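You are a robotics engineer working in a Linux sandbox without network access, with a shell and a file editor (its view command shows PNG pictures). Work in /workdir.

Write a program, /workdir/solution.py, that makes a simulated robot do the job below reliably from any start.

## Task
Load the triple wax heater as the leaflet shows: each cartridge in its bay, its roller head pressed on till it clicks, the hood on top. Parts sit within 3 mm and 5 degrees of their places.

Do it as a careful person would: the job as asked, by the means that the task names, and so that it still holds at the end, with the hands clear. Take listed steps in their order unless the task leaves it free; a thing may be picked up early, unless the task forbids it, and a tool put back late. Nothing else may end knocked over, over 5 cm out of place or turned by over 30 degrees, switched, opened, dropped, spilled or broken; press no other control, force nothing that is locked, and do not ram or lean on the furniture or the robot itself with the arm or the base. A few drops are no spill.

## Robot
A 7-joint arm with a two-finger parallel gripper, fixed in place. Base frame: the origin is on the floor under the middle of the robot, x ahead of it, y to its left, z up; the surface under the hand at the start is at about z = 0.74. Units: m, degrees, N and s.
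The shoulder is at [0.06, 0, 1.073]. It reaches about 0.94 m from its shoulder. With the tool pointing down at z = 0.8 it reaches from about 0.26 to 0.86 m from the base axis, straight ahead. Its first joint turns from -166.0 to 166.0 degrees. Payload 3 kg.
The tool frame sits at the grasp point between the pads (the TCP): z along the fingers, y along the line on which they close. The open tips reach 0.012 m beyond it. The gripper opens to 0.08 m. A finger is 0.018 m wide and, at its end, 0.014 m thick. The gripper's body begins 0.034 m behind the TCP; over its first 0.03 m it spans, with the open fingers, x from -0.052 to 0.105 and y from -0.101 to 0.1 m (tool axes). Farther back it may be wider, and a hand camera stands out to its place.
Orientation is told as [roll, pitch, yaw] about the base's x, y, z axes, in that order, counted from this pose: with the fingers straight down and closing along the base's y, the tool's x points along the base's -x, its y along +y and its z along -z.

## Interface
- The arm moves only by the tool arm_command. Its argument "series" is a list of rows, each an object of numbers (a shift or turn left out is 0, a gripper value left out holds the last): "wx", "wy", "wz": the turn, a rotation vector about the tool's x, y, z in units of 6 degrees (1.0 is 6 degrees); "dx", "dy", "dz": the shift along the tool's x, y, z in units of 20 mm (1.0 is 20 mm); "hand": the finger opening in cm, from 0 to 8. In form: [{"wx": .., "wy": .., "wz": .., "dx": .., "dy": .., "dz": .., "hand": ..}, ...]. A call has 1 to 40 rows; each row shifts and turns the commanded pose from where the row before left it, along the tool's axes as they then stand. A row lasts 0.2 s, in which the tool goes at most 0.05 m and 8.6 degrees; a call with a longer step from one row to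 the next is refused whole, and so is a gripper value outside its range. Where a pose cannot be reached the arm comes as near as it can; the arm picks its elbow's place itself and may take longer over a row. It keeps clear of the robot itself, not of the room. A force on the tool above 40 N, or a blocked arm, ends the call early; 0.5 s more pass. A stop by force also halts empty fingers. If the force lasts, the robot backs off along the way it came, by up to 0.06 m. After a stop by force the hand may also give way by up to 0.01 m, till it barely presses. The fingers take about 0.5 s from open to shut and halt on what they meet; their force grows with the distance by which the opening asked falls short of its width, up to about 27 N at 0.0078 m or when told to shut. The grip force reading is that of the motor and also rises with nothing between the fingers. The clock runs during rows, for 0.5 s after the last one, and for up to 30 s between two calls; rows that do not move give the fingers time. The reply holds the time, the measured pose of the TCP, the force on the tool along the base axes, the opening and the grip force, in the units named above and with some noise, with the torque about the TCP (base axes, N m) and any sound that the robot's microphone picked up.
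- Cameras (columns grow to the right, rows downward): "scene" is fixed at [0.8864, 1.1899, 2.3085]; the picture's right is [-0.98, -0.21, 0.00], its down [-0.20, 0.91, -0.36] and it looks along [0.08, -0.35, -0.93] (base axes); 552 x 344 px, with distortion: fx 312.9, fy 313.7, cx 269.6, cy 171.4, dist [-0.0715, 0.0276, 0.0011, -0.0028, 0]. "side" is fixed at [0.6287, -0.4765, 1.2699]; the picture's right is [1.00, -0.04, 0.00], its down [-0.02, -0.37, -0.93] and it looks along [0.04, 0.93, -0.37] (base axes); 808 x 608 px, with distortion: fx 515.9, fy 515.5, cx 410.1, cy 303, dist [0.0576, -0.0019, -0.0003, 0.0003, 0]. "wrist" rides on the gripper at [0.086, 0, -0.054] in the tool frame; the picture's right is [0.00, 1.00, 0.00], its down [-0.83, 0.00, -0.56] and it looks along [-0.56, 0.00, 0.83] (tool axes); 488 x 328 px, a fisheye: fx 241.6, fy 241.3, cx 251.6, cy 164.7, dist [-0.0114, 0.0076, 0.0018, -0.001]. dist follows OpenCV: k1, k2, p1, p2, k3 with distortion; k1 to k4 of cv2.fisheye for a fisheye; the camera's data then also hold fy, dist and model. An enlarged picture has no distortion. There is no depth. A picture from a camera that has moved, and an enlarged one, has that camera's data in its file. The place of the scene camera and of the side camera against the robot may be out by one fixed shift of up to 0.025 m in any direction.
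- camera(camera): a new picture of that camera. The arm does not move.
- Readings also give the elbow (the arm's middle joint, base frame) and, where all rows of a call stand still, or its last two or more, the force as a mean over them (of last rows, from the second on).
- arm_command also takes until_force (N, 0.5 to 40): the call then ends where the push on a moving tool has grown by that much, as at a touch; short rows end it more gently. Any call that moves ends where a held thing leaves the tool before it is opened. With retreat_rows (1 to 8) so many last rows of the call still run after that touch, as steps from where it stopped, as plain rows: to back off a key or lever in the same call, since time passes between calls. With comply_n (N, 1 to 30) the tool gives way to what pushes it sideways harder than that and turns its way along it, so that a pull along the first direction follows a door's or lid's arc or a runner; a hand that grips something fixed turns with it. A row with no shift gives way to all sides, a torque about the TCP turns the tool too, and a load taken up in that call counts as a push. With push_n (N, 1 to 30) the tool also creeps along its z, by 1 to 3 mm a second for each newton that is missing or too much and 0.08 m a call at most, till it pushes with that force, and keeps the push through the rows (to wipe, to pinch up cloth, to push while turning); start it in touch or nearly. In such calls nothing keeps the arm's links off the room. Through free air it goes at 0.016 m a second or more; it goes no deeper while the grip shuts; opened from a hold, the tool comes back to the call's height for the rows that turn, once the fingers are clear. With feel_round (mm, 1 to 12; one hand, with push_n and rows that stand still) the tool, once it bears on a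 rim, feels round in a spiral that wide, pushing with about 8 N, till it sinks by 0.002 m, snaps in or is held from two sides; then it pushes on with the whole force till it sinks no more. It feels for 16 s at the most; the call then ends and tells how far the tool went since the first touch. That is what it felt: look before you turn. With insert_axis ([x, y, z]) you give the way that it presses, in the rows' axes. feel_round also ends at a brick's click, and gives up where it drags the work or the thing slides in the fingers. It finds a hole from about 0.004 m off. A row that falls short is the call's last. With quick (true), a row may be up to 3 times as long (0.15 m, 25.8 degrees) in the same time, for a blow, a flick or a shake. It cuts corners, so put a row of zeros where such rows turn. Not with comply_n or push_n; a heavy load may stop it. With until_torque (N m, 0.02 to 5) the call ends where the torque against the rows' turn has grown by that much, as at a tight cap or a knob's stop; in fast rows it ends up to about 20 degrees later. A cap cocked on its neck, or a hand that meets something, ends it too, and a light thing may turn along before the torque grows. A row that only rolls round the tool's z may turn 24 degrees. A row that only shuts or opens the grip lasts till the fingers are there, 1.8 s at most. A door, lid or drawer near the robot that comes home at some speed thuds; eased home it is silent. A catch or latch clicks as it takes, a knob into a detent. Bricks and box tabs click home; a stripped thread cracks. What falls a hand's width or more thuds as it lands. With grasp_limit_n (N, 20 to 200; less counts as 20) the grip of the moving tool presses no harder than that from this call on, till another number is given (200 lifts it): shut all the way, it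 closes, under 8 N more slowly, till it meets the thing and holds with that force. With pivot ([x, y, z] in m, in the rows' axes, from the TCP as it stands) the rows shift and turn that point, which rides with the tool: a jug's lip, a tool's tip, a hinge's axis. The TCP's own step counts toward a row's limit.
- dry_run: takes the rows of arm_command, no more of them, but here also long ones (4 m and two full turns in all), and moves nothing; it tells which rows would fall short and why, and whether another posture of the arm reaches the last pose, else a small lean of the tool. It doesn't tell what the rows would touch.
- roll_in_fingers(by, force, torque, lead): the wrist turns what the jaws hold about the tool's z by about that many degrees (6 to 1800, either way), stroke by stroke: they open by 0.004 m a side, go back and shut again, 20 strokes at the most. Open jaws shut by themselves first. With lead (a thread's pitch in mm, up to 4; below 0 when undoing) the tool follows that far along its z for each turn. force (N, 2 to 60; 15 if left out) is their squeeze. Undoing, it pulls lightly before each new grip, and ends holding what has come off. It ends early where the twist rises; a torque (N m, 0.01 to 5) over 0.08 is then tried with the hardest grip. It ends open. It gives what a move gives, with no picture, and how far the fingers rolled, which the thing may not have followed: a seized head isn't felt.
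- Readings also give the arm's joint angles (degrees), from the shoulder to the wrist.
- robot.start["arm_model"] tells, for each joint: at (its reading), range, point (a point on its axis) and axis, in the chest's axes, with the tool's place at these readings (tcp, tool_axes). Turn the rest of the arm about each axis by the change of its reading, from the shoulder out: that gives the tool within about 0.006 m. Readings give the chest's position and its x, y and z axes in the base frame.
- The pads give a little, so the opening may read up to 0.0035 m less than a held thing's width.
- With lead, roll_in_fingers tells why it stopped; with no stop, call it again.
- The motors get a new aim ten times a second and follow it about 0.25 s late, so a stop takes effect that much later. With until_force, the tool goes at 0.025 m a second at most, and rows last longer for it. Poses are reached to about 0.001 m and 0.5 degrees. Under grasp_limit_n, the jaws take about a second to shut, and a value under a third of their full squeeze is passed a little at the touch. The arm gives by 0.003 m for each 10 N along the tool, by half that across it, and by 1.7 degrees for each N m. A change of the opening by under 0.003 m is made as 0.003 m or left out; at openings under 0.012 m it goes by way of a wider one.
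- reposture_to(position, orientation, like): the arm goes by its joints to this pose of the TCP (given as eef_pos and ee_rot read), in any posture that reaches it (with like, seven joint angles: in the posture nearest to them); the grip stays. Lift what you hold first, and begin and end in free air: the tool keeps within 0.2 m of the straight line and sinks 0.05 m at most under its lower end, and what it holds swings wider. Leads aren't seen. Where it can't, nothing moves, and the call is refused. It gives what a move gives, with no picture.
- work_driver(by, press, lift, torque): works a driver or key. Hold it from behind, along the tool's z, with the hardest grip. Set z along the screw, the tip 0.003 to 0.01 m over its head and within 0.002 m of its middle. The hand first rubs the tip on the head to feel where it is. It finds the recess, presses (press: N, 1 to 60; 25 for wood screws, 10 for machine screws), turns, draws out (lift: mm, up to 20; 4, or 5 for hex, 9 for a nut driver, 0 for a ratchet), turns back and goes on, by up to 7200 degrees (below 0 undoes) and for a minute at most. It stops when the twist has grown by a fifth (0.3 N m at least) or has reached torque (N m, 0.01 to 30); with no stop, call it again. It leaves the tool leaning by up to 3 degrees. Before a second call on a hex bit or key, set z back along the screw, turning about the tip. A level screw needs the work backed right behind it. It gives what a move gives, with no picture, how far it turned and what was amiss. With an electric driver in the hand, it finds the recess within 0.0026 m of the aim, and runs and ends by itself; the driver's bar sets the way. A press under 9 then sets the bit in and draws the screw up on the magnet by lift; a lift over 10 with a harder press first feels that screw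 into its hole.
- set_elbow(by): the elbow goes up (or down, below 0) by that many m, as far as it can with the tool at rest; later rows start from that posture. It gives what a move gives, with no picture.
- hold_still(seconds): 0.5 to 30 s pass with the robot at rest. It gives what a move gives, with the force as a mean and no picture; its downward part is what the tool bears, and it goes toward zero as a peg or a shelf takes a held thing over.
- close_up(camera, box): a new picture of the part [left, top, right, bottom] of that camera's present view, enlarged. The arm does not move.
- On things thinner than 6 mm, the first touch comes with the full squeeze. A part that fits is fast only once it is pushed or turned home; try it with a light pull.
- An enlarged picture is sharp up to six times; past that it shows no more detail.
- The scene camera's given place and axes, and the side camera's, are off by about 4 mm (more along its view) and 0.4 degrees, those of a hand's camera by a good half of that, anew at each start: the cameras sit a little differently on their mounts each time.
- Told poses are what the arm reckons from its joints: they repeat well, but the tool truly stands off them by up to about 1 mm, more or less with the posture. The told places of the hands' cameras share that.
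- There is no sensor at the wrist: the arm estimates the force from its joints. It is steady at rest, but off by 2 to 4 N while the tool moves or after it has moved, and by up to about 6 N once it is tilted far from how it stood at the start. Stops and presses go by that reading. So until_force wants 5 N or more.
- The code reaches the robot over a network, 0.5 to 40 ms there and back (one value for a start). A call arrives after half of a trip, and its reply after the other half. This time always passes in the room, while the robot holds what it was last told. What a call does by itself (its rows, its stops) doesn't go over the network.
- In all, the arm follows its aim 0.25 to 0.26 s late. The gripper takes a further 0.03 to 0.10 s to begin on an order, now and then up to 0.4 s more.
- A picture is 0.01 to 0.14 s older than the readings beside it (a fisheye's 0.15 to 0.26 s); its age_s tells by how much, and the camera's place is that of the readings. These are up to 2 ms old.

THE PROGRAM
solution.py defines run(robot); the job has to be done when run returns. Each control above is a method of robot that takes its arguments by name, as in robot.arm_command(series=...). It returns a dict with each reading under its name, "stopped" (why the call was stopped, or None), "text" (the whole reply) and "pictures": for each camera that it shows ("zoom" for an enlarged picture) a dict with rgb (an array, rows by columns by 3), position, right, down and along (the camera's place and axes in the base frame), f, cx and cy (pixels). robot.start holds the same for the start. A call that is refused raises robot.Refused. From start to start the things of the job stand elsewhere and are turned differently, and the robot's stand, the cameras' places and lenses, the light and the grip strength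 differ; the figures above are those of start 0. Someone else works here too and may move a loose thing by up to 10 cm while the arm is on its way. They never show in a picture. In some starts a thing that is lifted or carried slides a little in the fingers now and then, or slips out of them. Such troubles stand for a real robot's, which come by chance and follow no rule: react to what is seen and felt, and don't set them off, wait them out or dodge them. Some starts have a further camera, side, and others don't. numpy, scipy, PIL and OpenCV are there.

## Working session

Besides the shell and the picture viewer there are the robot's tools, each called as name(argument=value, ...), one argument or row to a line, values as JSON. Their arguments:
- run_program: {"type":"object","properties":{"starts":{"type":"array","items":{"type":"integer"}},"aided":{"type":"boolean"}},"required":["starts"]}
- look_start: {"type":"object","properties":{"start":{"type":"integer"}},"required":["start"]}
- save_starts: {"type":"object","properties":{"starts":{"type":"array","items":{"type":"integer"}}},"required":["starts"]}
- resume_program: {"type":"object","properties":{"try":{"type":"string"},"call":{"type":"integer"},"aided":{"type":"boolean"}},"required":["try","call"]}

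Start 0 reads:
clock: 0.0
eef_pos: [0.154, 0.3847, 1.0168]
ee_rot: [0.0, 0.0, 0.0]
force: [0.0, -0.1, 0.0]
torque: [0.01, 0.0, 0.01]
grip_width: 0.08
gripper_force: 0.0
joint angles: [74.7, -22.5, 1.6, 150.7, 0.8, 51.7, 75.7]
elbow: [0.0461, -0.0429, 1.396]
chest position: [-0.0, -0.0001, 1.073]
chest axes: [[1.0, 0.0, 0.0], [0.0, 1.0, 0.0], [0.0, 0.0, 1.0]]
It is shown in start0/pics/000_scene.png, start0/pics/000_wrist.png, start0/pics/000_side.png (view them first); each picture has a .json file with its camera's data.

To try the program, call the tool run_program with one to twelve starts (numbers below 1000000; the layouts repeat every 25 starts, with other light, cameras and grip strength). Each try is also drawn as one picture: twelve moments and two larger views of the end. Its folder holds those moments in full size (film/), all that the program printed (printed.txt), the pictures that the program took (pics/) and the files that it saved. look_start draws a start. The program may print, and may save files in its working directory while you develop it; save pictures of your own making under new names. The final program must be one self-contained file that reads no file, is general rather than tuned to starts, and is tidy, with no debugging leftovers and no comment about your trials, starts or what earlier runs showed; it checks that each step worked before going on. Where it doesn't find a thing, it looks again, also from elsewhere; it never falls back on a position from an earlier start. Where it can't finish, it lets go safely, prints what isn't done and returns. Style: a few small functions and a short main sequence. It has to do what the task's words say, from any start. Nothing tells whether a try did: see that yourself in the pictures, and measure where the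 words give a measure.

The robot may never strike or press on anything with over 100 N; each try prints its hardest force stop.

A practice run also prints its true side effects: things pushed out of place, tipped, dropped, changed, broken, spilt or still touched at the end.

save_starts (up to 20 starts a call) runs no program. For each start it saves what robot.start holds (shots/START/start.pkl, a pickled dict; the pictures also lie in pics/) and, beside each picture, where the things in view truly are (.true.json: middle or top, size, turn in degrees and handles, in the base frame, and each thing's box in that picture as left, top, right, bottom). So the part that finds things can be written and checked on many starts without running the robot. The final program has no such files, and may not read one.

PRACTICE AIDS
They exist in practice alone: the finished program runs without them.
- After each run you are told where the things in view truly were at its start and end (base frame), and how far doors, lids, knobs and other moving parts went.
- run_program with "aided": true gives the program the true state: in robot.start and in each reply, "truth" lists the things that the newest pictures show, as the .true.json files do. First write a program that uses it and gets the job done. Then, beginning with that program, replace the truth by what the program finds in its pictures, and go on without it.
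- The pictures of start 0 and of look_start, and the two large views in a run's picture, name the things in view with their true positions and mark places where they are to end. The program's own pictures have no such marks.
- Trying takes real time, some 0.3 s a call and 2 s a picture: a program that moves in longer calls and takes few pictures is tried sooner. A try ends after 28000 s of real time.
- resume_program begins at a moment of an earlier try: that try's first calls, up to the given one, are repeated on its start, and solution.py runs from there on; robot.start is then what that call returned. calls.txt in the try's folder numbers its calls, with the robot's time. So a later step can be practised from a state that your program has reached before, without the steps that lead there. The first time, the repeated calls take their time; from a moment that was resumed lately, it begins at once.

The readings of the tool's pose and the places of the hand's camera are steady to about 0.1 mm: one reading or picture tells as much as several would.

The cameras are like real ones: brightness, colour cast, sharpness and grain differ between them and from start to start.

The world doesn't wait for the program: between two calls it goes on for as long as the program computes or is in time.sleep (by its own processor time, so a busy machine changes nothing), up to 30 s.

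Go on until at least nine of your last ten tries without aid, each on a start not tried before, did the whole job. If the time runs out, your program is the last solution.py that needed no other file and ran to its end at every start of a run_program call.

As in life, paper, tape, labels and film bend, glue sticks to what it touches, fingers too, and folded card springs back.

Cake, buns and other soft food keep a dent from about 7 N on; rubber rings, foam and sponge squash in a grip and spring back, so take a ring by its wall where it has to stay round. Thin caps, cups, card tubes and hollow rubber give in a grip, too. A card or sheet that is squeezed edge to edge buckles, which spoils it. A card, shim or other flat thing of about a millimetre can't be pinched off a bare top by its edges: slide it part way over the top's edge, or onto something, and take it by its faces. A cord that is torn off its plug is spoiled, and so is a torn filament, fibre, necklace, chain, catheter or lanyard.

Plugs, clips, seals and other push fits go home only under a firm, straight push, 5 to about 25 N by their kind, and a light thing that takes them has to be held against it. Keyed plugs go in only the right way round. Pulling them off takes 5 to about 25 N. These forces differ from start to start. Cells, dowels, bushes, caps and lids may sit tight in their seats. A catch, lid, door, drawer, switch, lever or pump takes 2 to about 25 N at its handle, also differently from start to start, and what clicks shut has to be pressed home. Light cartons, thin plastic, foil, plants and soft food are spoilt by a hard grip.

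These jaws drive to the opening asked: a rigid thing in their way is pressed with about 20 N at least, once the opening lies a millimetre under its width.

```bash
cd /workdir; ls -laR . | head -50; for f in start0/pics/*.json; do echo $f; cat $f; echo; done; nproc; free -g; python3 -V; pip list 2>/dev/null
```

```text
.:
total 16
drwxr-xr-x  4 agent agent 4096 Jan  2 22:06 .
drwxr-xr-x 22 root  root  4096 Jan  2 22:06 ..
drwxr-xr-x  2 agent agent 4096 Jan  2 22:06 pics
drwxr-xr-x  3 agent agent 4096 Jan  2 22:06 start0

./pics:
total 8
drwxr-xr-x 2 agent agent 4096 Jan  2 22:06 .
drwxr-xr-x 4 agent agent 4096 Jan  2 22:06 ..

./start0:
total 12
drwxr-xr-x 3 agent agent 4096 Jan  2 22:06 .
drwxr-xr-x 4 agent agent 4096 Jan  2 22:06 ..
drwxr-xr-x 2 agent agent 4096 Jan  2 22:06 pics

./start0/pics:
total 1336
drwxr-xr-x 2 agent agent   4096 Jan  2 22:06 .
drwxr-xr-x 3 agent agent   4096 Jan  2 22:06 ..
-rw-r--r-- 1 agent agent    277 Jan  1  1970 000_scene.json
-rw-r--r-- 1 agent agent 319980 Jan  1  1970 000_scene.png
-rw-r--r-- 1 agent agent    276 Jan  1  1970 000_side.json
-rw-r--r-- 1 agent agent 790096 Jan  1  1970 000_side.png
-rw-r--r-- 1 agent agent    272 Jan  1  1970 000_wrist.json
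-rw-r--r-- 1 agent agent 230735 Jan  1  1970 000_wrist.png
start0/pics/000_scene.json
{"position": [0.8864, 1.1899, 2.3085], "right": [-0.9773, -0.2121, 0.0], "down": [-0.1977, 0.9111, -0.3617], "along": [0.0767, -0.3534, -0.9323], "f": 312.9, "cx": 269.6, "cy": 171.4, "fy": 313.7, "dist": [-0.0715, 0.0276, 0.0011, -0.0028, 0], "model": "radial", "age_s": 0.08}
start0/pics/000_side.json
{"position": [0.6287, -0.4765, 1.2699], "right": [0.999, -0.044, 0.0], "down": [-0.0161, -0.3651, -0.9308], "along": [0.0409, 0.9299, -0.3655], "f": 515.9, "cx": 410.1, "cy": 303.0, "fy": 515.5, "dist": [0.0576, -0.0019, -0.0003, 0.0003, 0], "model": "radial", "age_s": 0.076}
start0/pics/000_wrist.json
{"position": [0.0683, 0.3852, 1.071], "right": [0.0005, 1.0, -0.0005], "down": [0.8263, -0.0001, 0.5632], "along": [0.5632, -0.0007, -0.8263], "f": 241.6, "cx": 251.6, "cy": 164.7, "fy": 241.3, "dist": [-0.0114, 0.0076, 0.0018, -0.001], "model": "fisheye", "age_s": 0.205}
2
               total        used        free      shared  buff/cache   available
Mem:               3           0           3           0           0           3
Swap:              0           0           0
Python 3.13.15
```

View /workdir/start0/pics/000_scene.png

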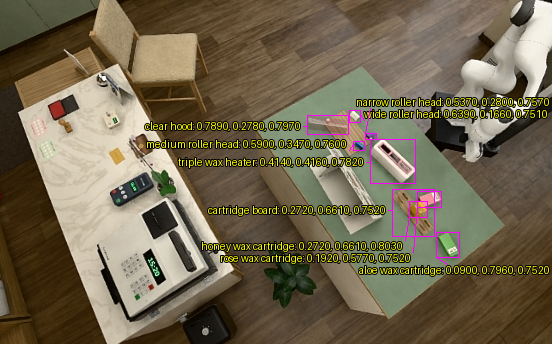

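View /workdir/start0/pics/000_wrist.png

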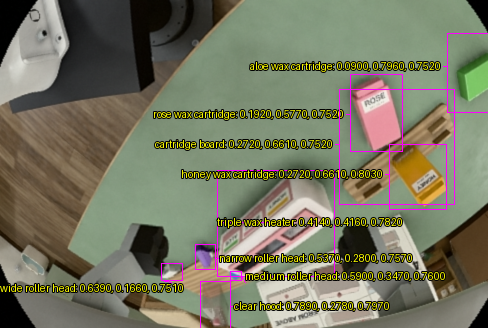

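View /workdir/start0/pics/000_side.png

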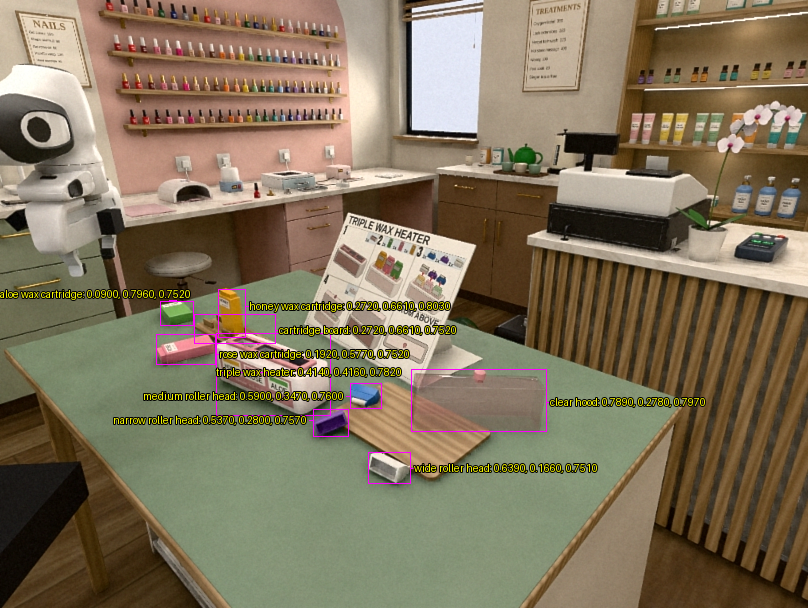

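save_starts(
  starts=[0,1,2,3,4,5,6,7,8,9,10,11,12],
)

```text
shots/0: start.pkl, pics/000_scene.true.json, pics/000_wrist.true.json, pics/000_side.true.json
shots/1: start.pkl, pics/000_scene.true.json, pics/000_wrist.true.json, pics/000_side.true.json
shots/2: start.pkl, pics/000_scene.true.json, pics/000_wrist.true.json, pics/000_side.true.json
shots/3: start.pkl, pics/000_scene.true.json, pics/000_wrist.true.json, pics/000_side.true.json
shots/4: start.pkl, pics/000_scene.true.json, pics/000_wrist.true.json, pics/000_side.true.json
shots/5: start.pkl, pics/000_scene.true.json, pics/000_wrist.true.json, pics/000_side.true.json
shots/6: start.pkl, pics/000_scene.true.json, pics/000_wrist.true.json, pics/000_side.true.json
shots/7: start.pkl, pics/000_scene.true.json, pics/000_wrist.true.json, pics/000_side.true.json
shots/8: start.pkl, pics/000_scene.true.json, pics/000_wrist.true.json, pics/000_side.true.json
shots/9: start.pkl, pics/000_scene.true.json, pics/000_wrist.true.json, pics/000_side.true.json
shots/10: start.pkl, pics/000_scene.true.json, pics/000_wrist.true.json, pics/000_side.true.json
shots/11: start.pkl, pics/000_scene.true.json, pics/000_wrist.true.json, pics/000_side.true.json
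shots/12: start.pkl, pics/000_scene.true.json, pics/000_wrist.true.json, pics/000_side.true.json
```

look_start(
  start=1,
)

```text
clock: 0.0
eef_pos: [0.0743, 0.5508, 1.074]
ee_rot: [0.1, 0.0, 0.0]
force: [0.0, 0.1, 0.0]
torque: [-0.02, 0.0, 0.01]
grip_width: 0.0799
gripper_force: 0.1
joint angles: [86.3, 0.4, 2.2, 117.6, 0.0, 62.0, 88.5]
elbow: [0.0619, 0.0849, 1.3879]
chest position: [0.0001, 0.0001, 1.0729]
chest axes: [[1.0, 0.0, 0.0], [0.0, 1.0, 0.0], [0.0, 0.0, 1.0]]
pictures: runs/002_start1/pics/000_scene.png, runs/002_start1/pics/000_wrist.png, runs/002_start1/pics/000_side.png
```

save_starts(
  starts=[13,14,15,16,17,18,19,20,21,22,23,24],
)

```text
shots/13: start.pkl, pics/000_scene.true.json, pics/000_wrist.true.json, pics/000_side.true.json
shots/14: start.pkl, pics/000_scene.true.json, pics/000_wrist.true.json, pics/000_side.true.json
shots/15: start.pkl, pics/000_scene.true.json, pics/000_wrist.true.json, pics/000_side.true.json
shots/16: start.pkl, pics/000_scene.true.json, pics/000_wrist.true.json, pics/000_side.true.json
shots/17: start.pkl, pics/000_scene.true.json, pics/000_wrist.true.json, pics/000_side.true.json
shots/18: start.pkl, pics/000_scene.true.json, pics/000_wrist.true.json, pics/000_side.true.json
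shots/19: start.pkl, pics/000_scene.true.json, pics/000_wrist.true.json, pics/000_side.true.json
shots/20: start.pkl, pics/000_scene.true.json, pics/000_wrist.true.json, pics/000_side.true.json
shots/21: start.pkl, pics/000_scene.true.json, pics/000_wrist.true.json, pics/000_side.true.json
shots/22: start.pkl, pics/000_scene.true.json, pics/000_wrist.true.json, pics/000_side.true.json
shots/23: start.pkl, pics/000_scene.true.json, pics/000_wrist.true.json, pics/000_side.true.json
shots/24: start.pkl, pics/000_scene.true.json, pics/000_wrist.true.json, pics/000_side.true.json
```

View /workdir/runs/002_start1/pics/000_side.png

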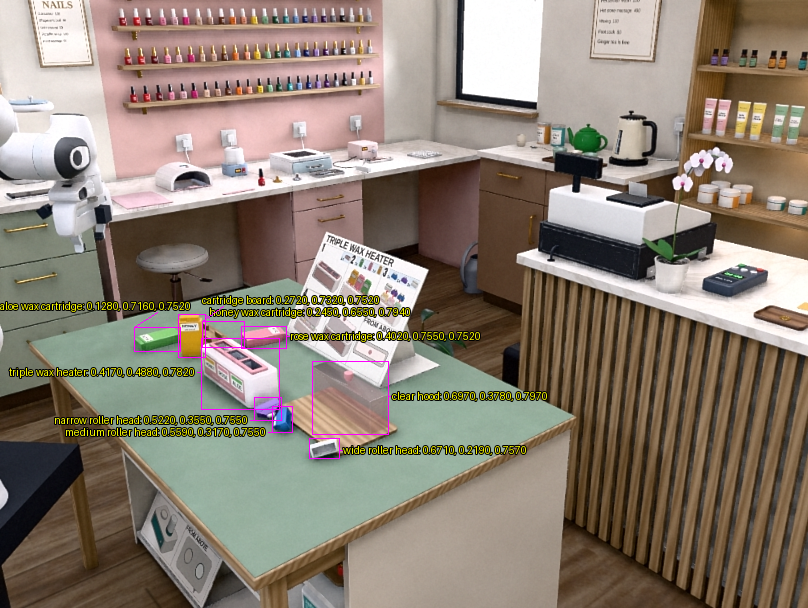

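```bash
cd /workdir; cat > tab.py <<'E'
import json,glob,pickle
for s in range(25):
    T={}
    for f in glob.glob(f'shots/{s}/pics/*.true.json'):
        for t in json.load(open(f))['things']: T[t['name']]=t
    st=pickle.load(open(f'shots/{s}/start.pkl','rb'))
    print('---',s,st['eef_pos'],st['ee_rot'],list(st['pictures']),st['chest position'])
    for n in sorted(T):
        t=T[n]; print('   %-24s'%n,t['centre'],t['size'],t['yaw'],t['tilt'],t['foot_top_z'],{k:v for k,v in t.items() if k not in('name','centre','size','yaw','tilt','foot_top_z','box')} or '')
E
python3 tab.py
```

```text
--- 0 [0.154, 0.3847, 1.0168] [0.0, 0.0, 0.0] ['scene', 'wrist', 'side'] [-0.0, -0.0001, 1.073]
   aloe wax cartridge       [0.09, 0.796, 0.752] [0.056, 0.025, 0.108] 34.0 90 [0.74, 0.765] 
   cartridge board          [0.272, 0.661, 0.752] [0.25, 0.08, 0.025] -45.0 0 [0.74, 0.765] 
   clear hood               [0.789, 0.278, 0.797] [0.216, 0.05, 0.096] 2.0 5 [0.74, 0.854] 
   honey wax cartridge      [0.272, 0.661, 0.803] [0.056, 0.025, 0.108] -45.0 0 [0.749, 0.857] 
   medium roller head       [0.59, 0.347, 0.76] [0.054, 0.024, 0.035] -30.0 110 [0.742, 0.777] 
   narrow roller head       [0.537, 0.28, 0.757] [0.054, 0.024, 0.035] -163.0 103 [0.736, 0.778] 
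   rose wax cartridge       [0.192, 0.577, 0.752] [0.056, 0.025, 0.108] -59.0 90 [0.74, 0.765] 
   triple wax heater        [0.414, 0.416, 0.782] [0.236, 0.08, 0.085] -37.0 0 [0.74, 0.825] 
   wide roller head         [0.639, 0.166, 0.751] [0.054, 0.024, 0.035] 142.0 110 [0.733, 0.768] 
--- 1 [0.0743, 0.5508, 1.074] [0.1, 0.0, 0.0] ['scene', 'wrist', 'side'] [0.0001, 0.0001, 1.0729]
   aloe wax cartridge       [0.128, 0.716, 0.752] [0.056, 0.025, 0.108] 134.0 90 [0.74, 0.765] 
   cartridge board          [0.272, 0.732, 0.752] [0.25, 0.08, 0.025] -45.0 0 [0.74, 0.765] 
   clear hood               [0.697, 0.378, 0.797] [0.216, 0.05, 0.096] -45.0 0 [0.749, 0.845] 
   honey wax cartridge      [0.245, 0.655, 0.794] [0.056, 0.025, 0.108] -168.0 0 [0.74, 0.848] 
   medium roller head       [0.559, 0.317, 0.755] [0.054, 0.024, 0.035] -81.0 115 [0.732, 0.777] 
   narrow roller head       [0.522, 0.355, 0.755] [0.054, 0.024, 0.035] 30.0 120 [0.73, 0.78] 
   rose wax cartridge       [0.402, 0.755, 0.752] [0.056, 0.025, 0.108] 123.0 90 [0.74, 0.765] 
   triple wax heater        [0.417, 0.488, 0.782] [0.236, 0.08, 0.085] -45.0 0 [0.74, 0.825] 
   wide roller head         [0.671, 0.219, 0.757] [0.054, 0.024, 0.035] -167.0 102 [0.736, 0.778] 
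--- 2 [0.4155, -0.2032, 1.1176] [0.1, 0.0, 0.3] ['scene', 'wrist', 'side'] [-0.0001, -0.0, 1.0731]
   aloe wax cartridge       [0.502, 0.45, 0.752] [0.056, 0.025, 0.108] 110.0 90 [0.74, 0.765] 
   clear hood               [0.659, -0.277, 0.797] [0.216, 0.05, 0.096] -88.0 0 [0.749, 0.845] 
   honey wax cartridge      [0.61, 0.375, 0.803] [0.056, 0.025, 0.108] -90.0 0 [0.749, 0.857] 
   medium roller head       [0.544, -0.162, 0.76] [0.054, 0.024, 0.035] -166.0 110 [0.742, 0.777] 
   narrow roller head       [0.592, -0.057, 0.761] [0.054, 0.024, 0.035] -100.0 90 [0.749, 0.773] 
   roller head board        [0.62, -0.175, 0.744] [0.25, 0.16, 0.009] -90.0 0 [0.74, 0.749] 
   rose wax cartridge       [0.538, 0.346, 0.794] [0.056, 0.025, 0.108] -63.0 0 [0.74, 0.848] 
   triple wax heater        [0.575, 0.111, 0.782] [0.236, 0.08, 0.085] -117.0 0 [0.74, 0.825] 
   wide roller head         [0.544, -0.287, 0.76] [0.054, 0.024, 0.035] -80.0 112 [0.742, 0.777] 
--- 3 [0.4012, 0.088, 1.0997] [0.0, -0.1, 0.1] ['scene', 'wrist', 'side'] [0.0, 0.0, 1.0731]
   aloe wax cartridge       [0.123, 0.78, 0.794] [0.056, 0.025, 0.108] 124.0 0 [0.74, 0.848] 
   clear hood               [0.715, 0.427, 0.797] [0.216, 0.05, 0.096] -103.0 5 [0.74, 0.853] 
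   honey wax cartridge      [0.201, 0.803, 0.803] [0.056, 0.025, 0.108] -45.0 0 [0.749, 0.857] 
   medium roller head       [0.551, 0.364, 0.76] [0.054, 0.024, 0.035] 52.0 110 [0.742, 0.777] 
   narrow roller head       [0.487, 0.385, 0.755] [0.054, 0.024, 0.035] 39.0 119 [0.731, 0.779] 
   rose wax cartridge       [0.161, 0.67, 0.768] [0.056, 0.025, 0.108] 50.0 90 [0.74, 0.796] 
   triple wax heater        [0.335, 0.556, 0.782] [0.236, 0.08, 0.085] -32.0 0 [0.74, 0.825] 
   wide roller head         [0.626, 0.294, 0.76] [0.054, 0.024, 0.035] -91.0 110 [0.742, 0.777] 
--- 4 [0.3826, 0.164, 1.0321] [0.0, 0.0, 0.0] ['scene', 'wrist', 'side'] [-0.0001, -0.0001, 1.0728]
   aloe wax cartridge       [0.035, 0.781, 0.794] [0.056, 0.025, 0.108] 96.0 0 [0.74, 0.848] 
   clear hood               [0.688, 0.387, 0.792] [0.216, 0.05, 0.096] -58.0 11 [0.74, 0.844] 
   honey wax cartridge      [0.133, 0.632, 0.752] [0.056, 0.025, 0.108] -15.0 90 [0.74, 0.765] 
   medium roller head       [0.492, 0.316, 0.754] [0.054, 0.024, 0.035] 105.0 84 [0.74, 0.767] 
   narrow roller head       [0.44, 0.379, 0.757] [0.054, 0.024, 0.035] -149.0 106 [0.735, 0.78] 
   roller head board        [0.562, 0.385, 0.744] [0.25, 0.16, 0.009] -45.0 0 [0.74, 0.749] 
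   rose wax cartridge       [0.227, 0.706, 0.803] [0.056, 0.025, 0.108] -45.0 0 [0.749, 0.857] 
   triple wax heater        [0.309, 0.517, 0.782] [0.236, 0.08, 0.085] -41.0 0 [0.74, 0.825] 
   wide roller head         [0.564, 0.278, 0.76] [0.054, 0.024, 0.035] -132.0 110 [0.742, 0.777] 
--- 5 [0.3628, -0.1585, 1.0995] [0.0, 0.0, 0.2] ['scene', 'wrist', 'side'] [0.0, 0.0001, 1.073]
   aloe wax cartridge       [0.525, 0.547, 0.794] [0.056, 0.025, 0.108] -157.0 0 [0.74, 0.848] 
   clear hood               [0.66, -0.125, 0.797] [0.216, 0.05, 0.096] -90.0 0 [0.749, 0.845] 
   honey wax cartridge      [0.527, 0.381, 0.794] [0.056, 0.025, 0.108] 25.0 0 [0.74, 0.848] 
   medium roller head       [0.55, -0.104, 0.76] [0.054, 0.024, 0.035] 104.0 110 [0.742, 0.777] 
   narrow roller head       [0.578, 0.027, 0.752] [0.054, 0.024, 0.035] -155.0 114 [0.732, 0.773] 
   roller head board        [0.62, -0.125, 0.744] [0.25, 0.16, 0.009] -90.0 0 [0.74, 0.749] 
   rose wax cartridge       [0.645, 0.39, 0.803] [0.056, 0.025, 0.108] 1.0 0 [0.749, 0.857] 
   triple wax heater        [0.556, 0.169, 0.782] [0.236, 0.08, 0.085] 174.0 0 [0.74, 0.825] 
   wide roller head         [0.522, -0.216, 0.753] [0.054, 0.024, 0.035] -90.0 118 [0.734, 0.772] 
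--- 6 [0.3977, 0.1011, 1.1037] [-0.1, -0.1, 0.1] ['scene', 'wrist', 'side'] [-0.0001, 0.0004, 1.073]
   aloe wax cartridge       [0.527, 0.393, 0.794] [0.056, 0.025, 0.108] -4.0 0 [0.74, 0.848] 
   clear hood               [0.66, -0.275, 0.797] [0.216, 0.05, 0.096] -90.0 0 [0.749, 0.845] 
   honey wax cartridge      [0.61, 0.275, 0.803] [0.056, 0.025, 0.108] -90.0 0 [0.749, 0.857] 
   medium roller head       [0.589, -0.252, 0.76] [0.054, 0.024, 0.035] -114.0 110 [0.742, 0.777] 
   narrow roller head       [0.572, -0.189, 0.766] [0.054, 0.024, 0.035] -90.0 0 [0.749, 0.784] 
   rose wax cartridge       [0.637, 0.157, 0.803] [0.056, 0.025, 0.108] -146.0 0 [0.749, 0.857] 
   triple wax heater        [0.573, -0.024, 0.782] [0.236, 0.08, 0.085] -38.0 0 [0.74, 0.825] 
   wide roller head         [0.547, -0.386, 0.76] [0.054, 0.024, 0.035] -163.0 110 [0.742, 0.777] 
--- 7 [0.4199, 0.2315, 1.0198] [0.0, 0.0, 0.0] ['scene', 'wrist', 'side'] [0.0001, -0.0001, 1.073]
   aloe wax cartridge       [0.141, 0.631, 0.794] [0.056, 0.025, 0.108] 20.0 0 [0.74, 0.848] 
   clear hood               [0.785, 0.291, 0.797] [0.216, 0.05, 0.096] -30.0 0 [0.749, 0.845] 
   honey wax cartridge      [0.299, 0.596, 0.794] [0.056, 0.025, 0.108] -41.0 0 [0.74, 0.848] 
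   medium roller head       [0.67, 0.281, 0.766] [0.054, 0.024, 0.035] -45.0 0 [0.749, 0.784] 
   narrow roller head       [0.588, 0.286, 0.751] [0.054, 0.024, 0.035] 118.0 110 [0.733, 0.768] 
   roller head board        [0.704, 0.315, 0.744] [0.25, 0.16, 0.009] -45.0 0 [0.74, 0.749] 
   rose wax cartridge       [0.368, 0.636, 0.803] [0.056, 0.025, 0.108] -45.0 0 [0.749, 0.857] 
   triple wax heater        [0.448, 0.448, 0.782] [0.236, 0.08, 0.085] -40.0 0 [0.74, 0.825] 
   wide roller head         [0.712, 0.179, 0.757] [0.054, 0.024, 0.035] -35.0 130 [0.735, 0.779] 
--- 8 [-0.0805, 0.4329, 1.0884] [0.0, 0.0, 0.0] ['scene', 'wrist', 'side'] [-0.0, -0.0001, 1.0729]
   aloe wax cartridge       [0.07, 0.717, 0.752] [0.056, 0.025, 0.108] -176.0 90 [0.74, 0.765] 
   clear hood               [0.628, 0.375, 0.797] [0.216, 0.05, 0.096] -44.0 0 [0.749, 0.845] 
   honey wax cartridge      [0.152, 0.671, 0.794] [0.056, 0.025, 0.108] 79.0 0 [0.74, 0.848] 
   medium roller head       [0.472, 0.378, 0.76] [0.054, 0.024, 0.035] -123.0 110 [0.742, 0.777] 
   narrow roller head       [0.439, 0.427, 0.761] [0.054, 0.024, 0.035] -152.0 90 [0.749, 0.773] 
   rose wax cartridge       [0.192, 0.742, 0.803] [0.056, 0.025, 0.108] -45.0 0 [0.749, 0.857] 
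   triple wax heater        [0.285, 0.566, 0.782] [0.236, 0.08, 0.085] -86.0 0 [0.74, 0.825] 
   wide roller head         [0.578, 0.328, 0.76] [0.054, 0.024, 0.035] -150.0 110 [0.742, 0.777] 
--- 9 [0.4373, 0.2109, 1.0177] [0.0, -0.1, 0.2] ['scene', 'wrist', 'side'] [-0.0001, -0.0002, 1.0731]
   aloe wax cartridge       [0.128, 0.693, 0.794] [0.056, 0.025, 0.108] -70.0 0 [0.74, 0.848] 
   clear hood               [0.769, 0.314, 0.792] [0.216, 0.05, 0.096] -54.0 11 [0.74, 0.844] 
   honey wax cartridge      [0.237, 0.697, 0.803] [0.056, 0.025, 0.108] -45.0 0 [0.749, 0.857] 
   medium roller head       [0.548, 0.244, 0.753] [0.054, 0.024, 0.035] -8.0 112 [0.733, 0.772] 
   narrow roller head       [0.569, 0.34, 0.761] [0.054, 0.024, 0.035] -73.0 90 [0.749, 0.773] 
   roller head board        [0.633, 0.315, 0.744] [0.25, 0.16, 0.009] -45.0 0 [0.74, 0.749] 
   rose wax cartridge       [0.296, 0.589, 0.803] [0.056, 0.025, 0.108] 39.0 0 [0.749, 0.857] 
   triple wax heater        [0.372, 0.453, 0.782] [0.236, 0.08, 0.085] -51.0 0 [0.74, 0.825] 
   wide roller head         [0.645, 0.175, 0.757] [0.054, 0.024, 0.035] -7.0 123 [0.734, 0.781] 
--- 10 [0.487, 0.0547, 1.0255] [0.0, 0.0, 0.0] ['scene', 'wrist', 'side'] [0.0001, -0.0001, 1.0731]
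   aloe wax cartridge       [0.142, 0.83, 0.794] [0.056, 0.025, 0.108] -164.0 0 [0.74, 0.848] 
   clear hood               [0.772, 0.365, 0.797] [0.216, 0.05, 0.096] 126.0 0 [0.749, 0.845] 
   honey wax cartridge      [0.272, 0.803, 0.803] [0.056, 0.025, 0.108] -45.0 0 [0.749, 0.857] 
   medium roller head       [0.574, 0.375, 0.751] [0.054, 0.024, 0.035] 134.0 110 [0.733, 0.768] 
   narrow roller head       [0.594, 0.464, 0.761] [0.054, 0.024, 0.035] -65.0 90 [0.749, 0.773] 
   rose wax cartridge       [0.194, 0.741, 0.752] [0.056, 0.025, 0.108] -94.0 90 [0.74, 0.765] 
   triple wax heater        [0.414, 0.589, 0.782] [0.236, 0.08, 0.085] 32.0 0 [0.74, 0.825] 
   wide roller head         [0.667, 0.282, 0.753] [0.054, 0.024, 0.035] 119.0 89 [0.74, 0.767] 
--- 11 [0.1469, 0.5345, 1.0631] [0.0, 0.0, 0.0] ['scene', 'wrist', 'side'] [0.0, -0.0, 1.073]
   aloe wax cartridge       [0.233, 0.75, 0.794] [0.056, 0.025, 0.108] 115.0 0 [0.74, 0.848] 
   cartridge board          [0.307, 0.767, 0.752] [0.25, 0.08, 0.025] -45.0 0 [0.74, 0.765] 
   clear hood               [0.832, 0.356, 0.796] [0.216, 0.05, 0.096] 149.0 5 [0.74, 0.852] 
   honey wax cartridge      [0.308, 0.767, 0.803] [0.056, 0.025, 0.108] -45.0 0 [0.749, 0.857] 
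   medium roller head       [0.627, 0.332, 0.757] [0.054, 0.024, 0.035] -168.0 102 [0.736, 0.778] 
   narrow roller head       [0.546, 0.401, 0.753] [0.054, 0.024, 0.035] -66.0 115 [0.732, 0.774] 
   rose wax cartridge       [0.387, 0.684, 0.803] [0.056, 0.025, 0.108] -50.0 0 [0.749, 0.857] 
   triple wax heater        [0.466, 0.541, 0.782] [0.236, 0.08, 0.085] 180.0 0 [0.74, 0.825] 
   wide roller head         [0.726, 0.33, 0.76] [0.054, 0.024, 0.035] 110.0 110 [0.742, 0.777] 
--- 12 [0.0828, 0.4968, 1.097] [0.1, 0.0, 0.0] ['scene', 'wrist', 'side'] [-0.0, 0.0001, 1.0731]
   aloe wax cartridge       [0.095, 0.784, 0.794] [0.056, 0.025, 0.108] -138.0 0 [0.74, 0.848] 
   clear hood               [0.624, 0.453, 0.797] [0.216, 0.05, 0.096] -44.0 0 [0.749, 0.845] 
   honey wax cartridge      [0.169, 0.733, 0.794] [0.056, 0.025, 0.108] 170.0 0 [0.74, 0.848] 
   medium roller head       [0.563, 0.39, 0.766] [0.054, 0.024, 0.035] -44.0 0 [0.749, 0.784] 
   narrow roller head       [0.449, 0.416, 0.754] [0.054, 0.024, 0.035] -110.0 118 [0.731, 0.777] 
   rose wax cartridge       [0.262, 0.742, 0.803] [0.056, 0.025, 0.108] -45.0 0 [0.749, 0.857] 
   triple wax heater        [0.34, 0.557, 0.782] [0.236, 0.08, 0.085] -31.0 0 [0.74, 0.825] 
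   wide roller head         [0.649, 0.322, 0.76] [0.054, 0.024, 0.035] -24.0 110 [0.742, 0.777] 
--- 13 [0.3423, 0.4427, 1.0844] [0.0, 0.0, 0.0] ['scene', 'wrist', 'side'] [0.0001, -0.0001, 1.073]
   aloe wax cartridge       [0.064, 0.761, 0.794] [0.056, 0.025, 0.108] -81.0 0 [0.74, 0.848] 
   clear hood               [0.719, 0.345, 0.794] [0.216, 0.05, 0.096] -43.0 8 [0.74, 0.849] 
   honey wax cartridge      [0.201, 0.616, 0.794] [0.056, 0.025, 0.108] -144.0 0 [0.74, 0.848] 
   medium roller head       [0.549, 0.338, 0.76] [0.054, 0.024, 0.035] -88.0 110 [0.742, 0.777] 
   narrow roller head       [0.483, 0.351, 0.761] [0.054, 0.024, 0.035] 47.0 90 [0.749, 0.773] 
   roller head board        [0.598, 0.35, 0.744] [0.25, 0.16, 0.009] -45.0 0 [0.74, 0.749] 
   rose wax cartridge       [0.275, 0.682, 0.803] [0.056, 0.025, 0.108] -44.0 0 [0.749, 0.857] 
   triple wax heater        [0.359, 0.504, 0.782] [0.236, 0.08, 0.085] 133.0 0 [0.74, 0.825] 
   wax heater leaflet       [0.65, 0.643, 0.873] [0.42, 0.193, 0.265] -42.0 0 [0.74, 1.005] 
   wide roller head         [0.661, 0.187, 0.751] [0.054, 0.024, 0.035] 43.0 110 [0.733, 0.768] 
--- 14 [0.4764, 0.0898, 1.0479] [0.0, 0.1, -0.1] ['scene', 'wrist', 'side'] [0.0001, -0.0002, 1.0729]
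   aloe wax cartridge       [0.065, 0.796, 0.752] [0.056, 0.025, 0.108] 66.0 90 [0.74, 0.765] 
   clear hood               [0.661, 0.343, 0.797] [0.216, 0.05, 0.096] -45.0 0 [0.749, 0.845] 
   honey wax cartridge      [0.225, 0.675, 0.803] [0.056, 0.025, 0.108] -41.0 0 [0.749, 0.857] 
   medium roller head       [0.599, 0.281, 0.766] [0.054, 0.024, 0.035] -45.0 0 [0.749, 0.784] 
   narrow roller head       [0.519, 0.351, 0.761] [0.054, 0.024, 0.035] 1.0 90 [0.749, 0.773] 
   roller head board        [0.633, 0.315, 0.744] [0.25, 0.16, 0.009] -45.0 0 [0.74, 0.749] 
   rose wax cartridge       [0.29, 0.618, 0.803] [0.056, 0.025, 0.108] -41.0 0 [0.749, 0.857] 
   triple wax heater        [0.366, 0.441, 0.782] [0.236, 0.08, 0.085] -42.0 0 [0.74, 0.825] 
   wide roller head         [0.663, 0.153, 0.753] [0.054, 0.024, 0.035] 2.0 120 [0.734, 0.772] 
--- 15 [0.0444, 0.5109, 1.0995] [0.0, 0.0, 0.0] ['scene', 'wrist', 'side'] [0.0002, -0.0, 1.0732]
   aloe wax cartridge       [0.147, 0.765, 0.794] [0.056, 0.025, 0.108] -21.0 0 [0.74, 0.848] 
   clear hood               [0.697, 0.378, 0.797] [0.216, 0.05, 0.096] -45.0 0 [0.749, 0.845] 
   honey wax cartridge      [0.283, 0.621, 0.794] [0.056, 0.025, 0.108] -121.0 0 [0.74, 0.848] 
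   medium roller head       [0.583, 0.292, 0.755] [0.054, 0.024, 0.035] -83.0 115 [0.732, 0.777] 
   narrow roller head       [0.573, 0.377, 0.766] [0.054, 0.024, 0.035] -45.0 0 [0.749, 0.784] 
   rose wax cartridge       [0.335, 0.674, 0.803] [0.056, 0.025, 0.108] -46.0 0 [0.749, 0.857] 
   triple wax heater        [0.482, 0.479, 0.782] [0.236, 0.08, 0.085] 68.0 0 [0.74, 0.825] 
   wide roller head         [0.749, 0.238, 0.757] [0.054, 0.024, 0.035] 151.0 106 [0.735, 0.78] 
--- 16 [0.0427, 0.5341, 1.1028] [0.0, 0.0, 0.0] ['scene', 'wrist', 'side'] [-0.0, -0.0001, 1.0732]
   aloe wax cartridge       [0.124, 0.835, 0.794] [0.056, 0.025, 0.108] -101.0 0 [0.74, 0.848] 
   clear hood               [0.661, 0.484, 0.797] [0.216, 0.05, 0.096] -45.0 0 [0.749, 0.845] 
   honey wax cartridge      [0.373, 0.713, 0.752] [0.056, 0.025, 0.108] -119.0 90 [0.74, 0.765] 
   medium roller head       [0.576, 0.461, 0.76] [0.054, 0.024, 0.035] 48.0 110 [0.742, 0.777] 
   narrow roller head       [0.483, 0.47, 0.753] [0.054, 0.024, 0.035] 105.0 85 [0.74, 0.767] 
   rose wax cartridge       [0.208, 0.709, 0.752] [0.056, 0.025, 0.108] -170.0 90 [0.74, 0.765] 
   triple wax heater        [0.409, 0.611, 0.782] [0.236, 0.08, 0.085] 22.0 0 [0.74, 0.825] 
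   wide roller head         [0.691, 0.345, 0.76] [0.054, 0.024, 0.035] 72.0 110 [0.742, 0.777] 
--- 17 [0.4377, 0.2991, 1.0882] [0.0, 0.0, 0.0] ['scene', 'wrist', 'side'] [-0.0, 0.0, 1.0729]
   aloe wax cartridge       [0.497, 0.542, 0.752] [0.056, 0.025, 0.108] -97.0 90 [0.74, 0.765] 
   cartridge board          [0.61, 0.425, 0.752] [0.25, 0.08, 0.025] -90.0 0 [0.74, 0.765] 
   clear hood               [0.66, -0.125, 0.797] [0.216, 0.05, 0.096] -90.0 0 [0.749, 0.845] 
   honey wax cartridge      [0.61, 0.425, 0.803] [0.056, 0.025, 0.108] -90.0 0 [0.749, 0.857] 
   medium roller head       [0.51, -0.087, 0.751] [0.054, 0.024, 0.035] -65.0 110 [0.733, 0.768] 
   narrow roller head       [0.557, 0.004, 0.759] [0.054, 0.024, 0.035] 20.0 84 [0.74, 0.778] 
   rose wax cartridge       [0.61, 0.339, 0.803] [0.056, 0.025, 0.108] -90.0 0 [0.749, 0.857] 
   triple wax heater        [0.573, 0.094, 0.782] [0.236, 0.08, 0.085] -180.0 0 [0.74, 0.825] 
   wide roller head         [0.587, -0.249, 0.76] [0.054, 0.024, 0.035] 83.0 110 [0.742, 0.777] 
--- 18 [0.331, 0.45, 1.0683] [0.0, 0.0, 0.0] ['scene', 'wrist', 'side'] [0.0001, 0.0001, 1.0731]
   aloe wax cartridge       [0.164, 0.758, 0.794] [0.056, 0.025, 0.108] 147.0 0 [0.74, 0.848] 
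   cartridge board          [0.272, 0.732, 0.752] [0.25, 0.08, 0.025] -45.0 0 [0.74, 0.765] 
   clear hood               [0.697, 0.378, 0.797] [0.216, 0.05, 0.096] -45.0 0 [0.749, 0.845] 
   honey wax cartridge      [0.272, 0.732, 0.803] [0.056, 0.025, 0.108] -45.0 0 [0.749, 0.857] 
   medium roller head       [0.634, 0.316, 0.766] [0.054, 0.024, 0.035] -45.0 0 [0.749, 0.784] 
   narrow roller head       [0.59, 0.349, 0.761] [0.054, 0.024, 0.035] 45.0 90 [0.749, 0.773] 
   rose wax cartridge       [0.229, 0.67, 0.794] [0.056, 0.025, 0.108] 165.0 0 [0.74, 0.848] 
   triple wax heater        [0.451, 0.51, 0.782] [0.236, 0.08, 0.085] 121.0 0 [0.74, 0.825] 
   wide roller head         [0.734, 0.219, 0.757] [0.054, 0.024, 0.035] 167.0 103 [0.736, 0.777] 
--- 19 [0.3569, 0.3286, 1.0843] [0.0, 0.0, 0.0] ['scene', 'wrist', 'side'] [-0.0, -0.0001, 1.0731]
   aloe wax cartridge       [0.091, 0.669, 0.768] [0.056, 0.025, 0.108] -134.0 90 [0.74, 0.796] 
   clear hood               [0.661, 0.343, 0.797] [0.216, 0.05, 0.096] -45.0 0 [0.749, 0.845] 
   honey wax cartridge      [0.262, 0.562, 0.794] [0.056, 0.025, 0.108] 154.0 0 [0.74, 0.848] 
   medium roller head       [0.599, 0.281, 0.766] [0.054, 0.024, 0.035] -45.0 0 [0.749, 0.784] 
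   narrow roller head       [0.49, 0.302, 0.751] [0.054, 0.024, 0.035] -36.0 110 [0.733, 0.768] 
   roller head board        [0.633, 0.315, 0.744] [0.25, 0.16, 0.009] -45.0 0 [0.74, 0.749] 
   rose wax cartridge       [0.31, 0.68, 0.803] [0.056, 0.025, 0.108] 149.0 0 [0.749, 0.857] 
   triple wax heater        [0.408, 0.46, 0.782] [0.236, 0.08, 0.085] -143.0 0 [0.74, 0.825] 
   wide roller head         [0.69, 0.205, 0.76] [0.054, 0.024, 0.035] -35.0 110 [0.742, 0.777] 
--- 20 [0.1598, 0.4524, 1.1199] [0.0, 0.0, -0.1] ['scene', 'wrist', 'side'] [0.0001, 0.0002, 1.0729]
   aloe wax cartridge       [0.098, 0.79, 0.794] [0.056, 0.025, 0.108] 41.0 0 [0.74, 0.848] 
   clear hood               [0.725, 0.353, 0.797] [0.216, 0.05, 0.096] 132.0 0 [0.749, 0.845] 
   honey wax cartridge      [0.236, 0.647, 0.752] [0.056, 0.025, 0.108] -157.0 90 [0.74, 0.765] 
   medium roller head       [0.556, 0.315, 0.751] [0.054, 0.024, 0.035] -171.0 110 [0.733, 0.768] 
   narrow roller head       [0.529, 0.391, 0.761] [0.054, 0.024, 0.035] 97.0 90 [0.749, 0.773] 
   rose wax cartridge       [0.399, 0.767, 0.752] [0.056, 0.025, 0.108] 140.0 90 [0.74, 0.765] 
   triple wax heater        [0.361, 0.542, 0.782] [0.236, 0.08, 0.085] 47.0 0 [0.74, 0.825] 
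   wide roller head         [0.642, 0.232, 0.752] [0.054, 0.024, 0.035] -40.0 116 [0.734, 0.771] 
--- 21 [0.4352, 0.1939, 1.1022] [0.1, -0.1, 0.0] ['scene', 'wrist', 'side'] [0.0, -0.0001, 1.0731]
   aloe wax cartridge       [0.097, 0.709, 0.752] [0.056, 0.025, 0.108] -156.0 90 [0.74, 0.765] 
   clear hood               [0.63, 0.382, 0.797] [0.216, 0.05, 0.096] -46.0 0 [0.749, 0.845] 
   honey wax cartridge      [0.202, 0.624, 0.758] [0.056, 0.025, 0.108] -103.0 87 [0.74, 0.776] 
   medium roller head       [0.567, 0.32, 0.766] [0.054, 0.024, 0.035] -46.0 0 [0.749, 0.784] 
   narrow roller head       [0.521, 0.348, 0.761] [0.054, 0.024, 0.035] 42.0 90 [0.749, 0.773] 
   roller head board        [0.602, 0.354, 0.744] [0.25, 0.16, 0.009] -46.0 0 [0.74, 0.749] 
   rose wax cartridge       [0.179, 0.568, 0.752] [0.056, 0.025, 0.108] 80.0 90 [0.74, 0.765] 
   triple wax heater        [0.385, 0.498, 0.782] [0.236, 0.08, 0.085] 9.0 0 [0.74, 0.825] 
   wide roller head         [0.61, 0.213, 0.757] [0.054, 0.024, 0.035] 55.0 107 [0.734, 0.779] 
--- 22 [-0.0639, 0.5018, 1.0619] [0.1, -0.1, 0.1] ['scene', 'wrist', 'side'] [0.0001, 0.0001, 1.073]
   aloe wax cartridge       [0.056, 0.75, 0.794] [0.056, 0.025, 0.108] -64.0 0 [0.74, 0.848] 
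   clear hood               [0.626, 0.378, 0.797] [0.216, 0.05, 0.096] -45.0 0 [0.749, 0.845] 
   honey wax cartridge      [0.226, 0.605, 0.794] [0.056, 0.025, 0.108] 28.0 0 [0.74, 0.848] 
   medium roller head       [0.498, 0.3, 0.751] [0.054, 0.024, 0.035] -48.0 110 [0.733, 0.768] 
   narrow roller head       [0.471, 0.393, 0.761] [0.054, 0.024, 0.035] -54.0 90 [0.749, 0.773] 
   rose wax cartridge       [0.183, 0.698, 0.803] [0.056, 0.025, 0.108] 134.0 0 [0.749, 0.857] 
   triple wax heater        [0.316, 0.474, 0.782] [0.236, 0.08, 0.085] 142.0 0 [0.74, 0.825] 
   wide roller head         [0.602, 0.209, 0.756] [0.054, 0.024, 0.035] -176.0 101 [0.736, 0.776] 
--- 23 [0.5572, 0.0515, 1.0326] [0.0, 0.1, 0.0] ['scene', 'wrist', 'side'] [0.0001, -0.0, 1.0732]
   aloe wax cartridge       [0.118, 0.845, 0.794] [0.056, 0.025, 0.108] 151.0 0 [0.74, 0.848] 
   clear hood               [0.781, 0.358, 0.797] [0.216, 0.05, 0.096] -50.0 0 [0.749, 0.845] 
   honey wax cartridge      [0.272, 0.803, 0.803] [0.056, 0.025, 0.108] -45.0 0 [0.749, 0.857] 
   medium roller head       [0.634, 0.387, 0.766] [0.054, 0.024, 0.035] -45.0 0 [0.749, 0.784] 
   narrow roller head       [0.55, 0.43, 0.761] [0.054, 0.024, 0.035] -156.0 90 [0.749, 0.773] 
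   rose wax cartridge       [0.333, 0.742, 0.803] [0.056, 0.025, 0.108] -45.0 0 [0.749, 0.857] 
   triple wax heater        [0.445, 0.577, 0.782] [0.236, 0.08, 0.085] -32.0 0 [0.74, 0.825] 
   wide roller head         [0.709, 0.296, 0.76] [0.054, 0.024, 0.035] -136.0 110 [0.742, 0.777] 
--- 24 [0.4441, 0.2759, 1.0315] [0.0, 0.0, 0.0] ['scene', 'wrist', 'side'] [0.0001, 0.0, 1.0731]
   aloe wax cartridge       [0.172, 0.796, 0.794] [0.056, 0.025, 0.108] -7.0 0 [0.74, 0.848] 
   clear hood               [0.721, 0.402, 0.797] [0.216, 0.05, 0.096] 146.0 0 [0.749, 0.845] 
   honey wax cartridge      [0.275, 0.698, 0.794] [0.056, 0.025, 0.108] -39.0 0 [0.74, 0.848] 
   medium roller head       [0.559, 0.382, 0.755] [0.054, 0.024, 0.035] 20.0 115 [0.732, 0.778] 
   narrow roller head       [0.57, 0.471, 0.761] [0.054, 0.024, 0.035] 9.0 90 [0.749, 0.773] 
   roller head board        [0.668, 0.421, 0.744] [0.25, 0.16, 0.009] -45.0 0 [0.74, 0.749] 
   rose wax cartridge       [0.333, 0.742, 0.803] [0.056, 0.025, 0.108] -45.0 0 [0.749, 0.857] 
   triple wax heater        [0.438, 0.59, 0.782] [0.236, 0.08, 0.085] -173.0 0 [0.74, 0.825] 
   wide roller head         [0.687, 0.3, 0.76] [0.054, 0.024, 0.035] 163.0 110 [0.742, 0.777] 
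```

```bash
cd /workdir; mkdir -p v; cat > mont.py <<'E'
import cv2,numpy as np,pickle
for k,rng in enumerate([range(0,9),range(9,17),range(17,25)]):
    ims=[]
    for s in rng:
        st=pickle.load(open(f'shots/{s}/start.pkl','rb'))
        im=st['pictures']['side']['rgb'][...,::-1].copy()
        im=im[150:560,60:700].copy()
        cv2.putText(im,str(s),(5,25),0,1,(0,0,255),2)
        ims.append(im)
    while len(ims)<9: ims.append(ims[0]*0)
    cv2.imwrite(f'v/side{k}.png',np.vstack([np.hstack(ims[i:i+3]) for i in (0,3,6)]))
ims=[]
for s in range(12):
    st=pickle.load(open(f'shots/{s}/start.pkl','rb'))
    ims.append(st['pictures']['scene']['rgb'][...,::-1])
    print(s,[(c,p['rgb'].shape,p['f'],p['position']) for c,p in st['pictures'].items()])
cv2.imwrite('v/scene.png',np.vstack([np.hstack(ims[i:i+3]) for i in (0,3,6,9)]))
E
python3 mont.py
cat > solution.py <<'E'
import numpy as np, pickle
def run(robot):
    print(dir(robot))
    r=robot.close_up(camera='side',box=[300,200,490,390])
    print(r['text'], {k:v for k,v in r['pictures']['zoom'].items() if k!='rgb'}, r['pictures']['zoom']['rgb'].shape)
    r=robot.close_up(camera='side',box=[200,320,345,420])
    r=robot.close_up(camera='side',box=[300,370,430,490])
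    r=robot.close_up(camera='side',box=[400,340,560,450])
    r=robot.close_up(camera='side',box=[140,270,290,380])
    r=robot.close_up(camera='wrist',box=[330,60,470,220])
    print(r['text'], {k:v for k,v in r['pictures']['zoom'].items() if k!='rgb'}, r['pictures']['zoom']['rgb'].shape)
    r=robot.close_up(camera='scene',box=[290,100,470,260])
    r=robot.arm_command(series=[{'dx':-1.0}]*3)
    print(r['text'], r.keys(), r['pictures'].keys())
    r=robot.dry_run(series=[{'dx':-1.0}]*3)
    print(r)
    r=robot.dry_run(series=[{'dx':-40.0}])
    print(r)
    r=robot.hold_still(seconds=0.5)
    print(r)
E
```

```text
0 [('scene', (344, 552, 3), 312.9, array([0.8864, 1.1899, 2.3085])), ('wrist', (328, 488, 3), 241.6, array([0.0683, 0.3852, 1.071 ])), ('side', (608, 808, 3), 515.9, array([ 0.6287, -0.4765,  1.2699]))]
1 [('scene', (344, 552, 3), 332.3, array([0.9778, 0.934 , 2.3184])), ('wrist', (328, 488, 3), 241.6, array([-0.0116,  0.5511,  1.1288])), ('side', (608, 808, 3), 775.3, array([ 0.9545, -1.114 ,  1.5922]))]
2 [('scene', (344, 552, 3), 234.8, array([0.7431, 0.3671, 2.2089])), ('wrist', (328, 488, 3), 241.6, array([ 0.3295, -0.2031,  1.1721])), ('side', (608, 808, 3), 594.5, array([0.0626, 0.966 , 1.9062]))]
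3 [('scene', (344, 552, 3), 189.8, array([0.4152, 0.6279, 2.2446])), ('wrist', (328, 488, 3), 241.6, array([0.3153, 0.0882, 1.1539])), ('side', (608, 808, 3), 806.0, array([-0.8633,  0.9644,  2.2955]))]
4 [('scene', (344, 552, 3), 195.6, array([0.5441, 0.5653, 2.2514])), ('wrist', (328, 488, 3), 241.6, array([0.2966, 0.1646, 1.0865])), ('side', (608, 808, 3), 806.0, array([ 0.8652, -0.9322,  1.9578]))]
5 [('scene', (344, 552, 3), 281.6, array([ 0.7768, -0.2071,  2.2189])), ('wrist', (328, 488, 3), 241.6, array([ 0.2769, -0.1588,  1.154 ])), ('side', (608, 808, 3), 806.0, array([-0.7832, -2.2723,  1.779 ]))]
6 [('scene', (344, 552, 3), 317.4, array([1.3235, 0.1083, 2.2938])), ('wrist', (328, 488, 3), 241.6, array([0.3118, 0.1016, 1.158 ])), ('side', (608, 808, 3), 677.9, array([0.1141, 0.8334, 1.1683]))]
7 [('scene', (344, 552, 3), 294.7, array([1.2827, 0.5506, 2.2257])), ('wrist', (328, 488, 3), 241.6, array([0.3339, 0.2321, 1.0746])), ('side', (608, 808, 3), 806.0, array([-0.8304,  1.1009,  2.1298]))]
8 [('scene', (344, 552, 3), 217.7, array([0.5879, 0.6188, 2.304 ])), ('wrist', (328, 488, 3), 241.6, array([-0.1662,  0.4336,  1.143 ])), ('side', (608, 808, 3), 578.9, array([ 0.9246, -0.7306,  1.5322]))]
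9 [('scene', (344, 552, 3), 301.6, array([0.8865, 0.9468, 2.3011])), ('wrist', (328, 488, 3), 241.6, array([0.3512, 0.2111, 1.0721])), ('side', (608, 808, 3), 806.0, array([-0.7851,  0.5982,  1.4048]))]
10 [('scene', (344, 552, 3), 260.5, array([0.5473, 0.9318, 2.3003])), ('wrist', (328, 488, 3), 241.6, array([0.4012, 0.0554, 1.0799])), ('side', (608, 808, 3), 693.7, array([-0.6395,  0.8702,  1.8312]))]
11 [('scene', (344, 552, 3), 257.8, array([0.9201, 0.5779, 2.2678])), ('wrist', (328, 488, 3), 241.6, array([0.061 , 0.5354, 1.1179])), ('side', (608, 808, 3), 806.0, array([-0.8984,  1.0282,  1.9832]))]
```

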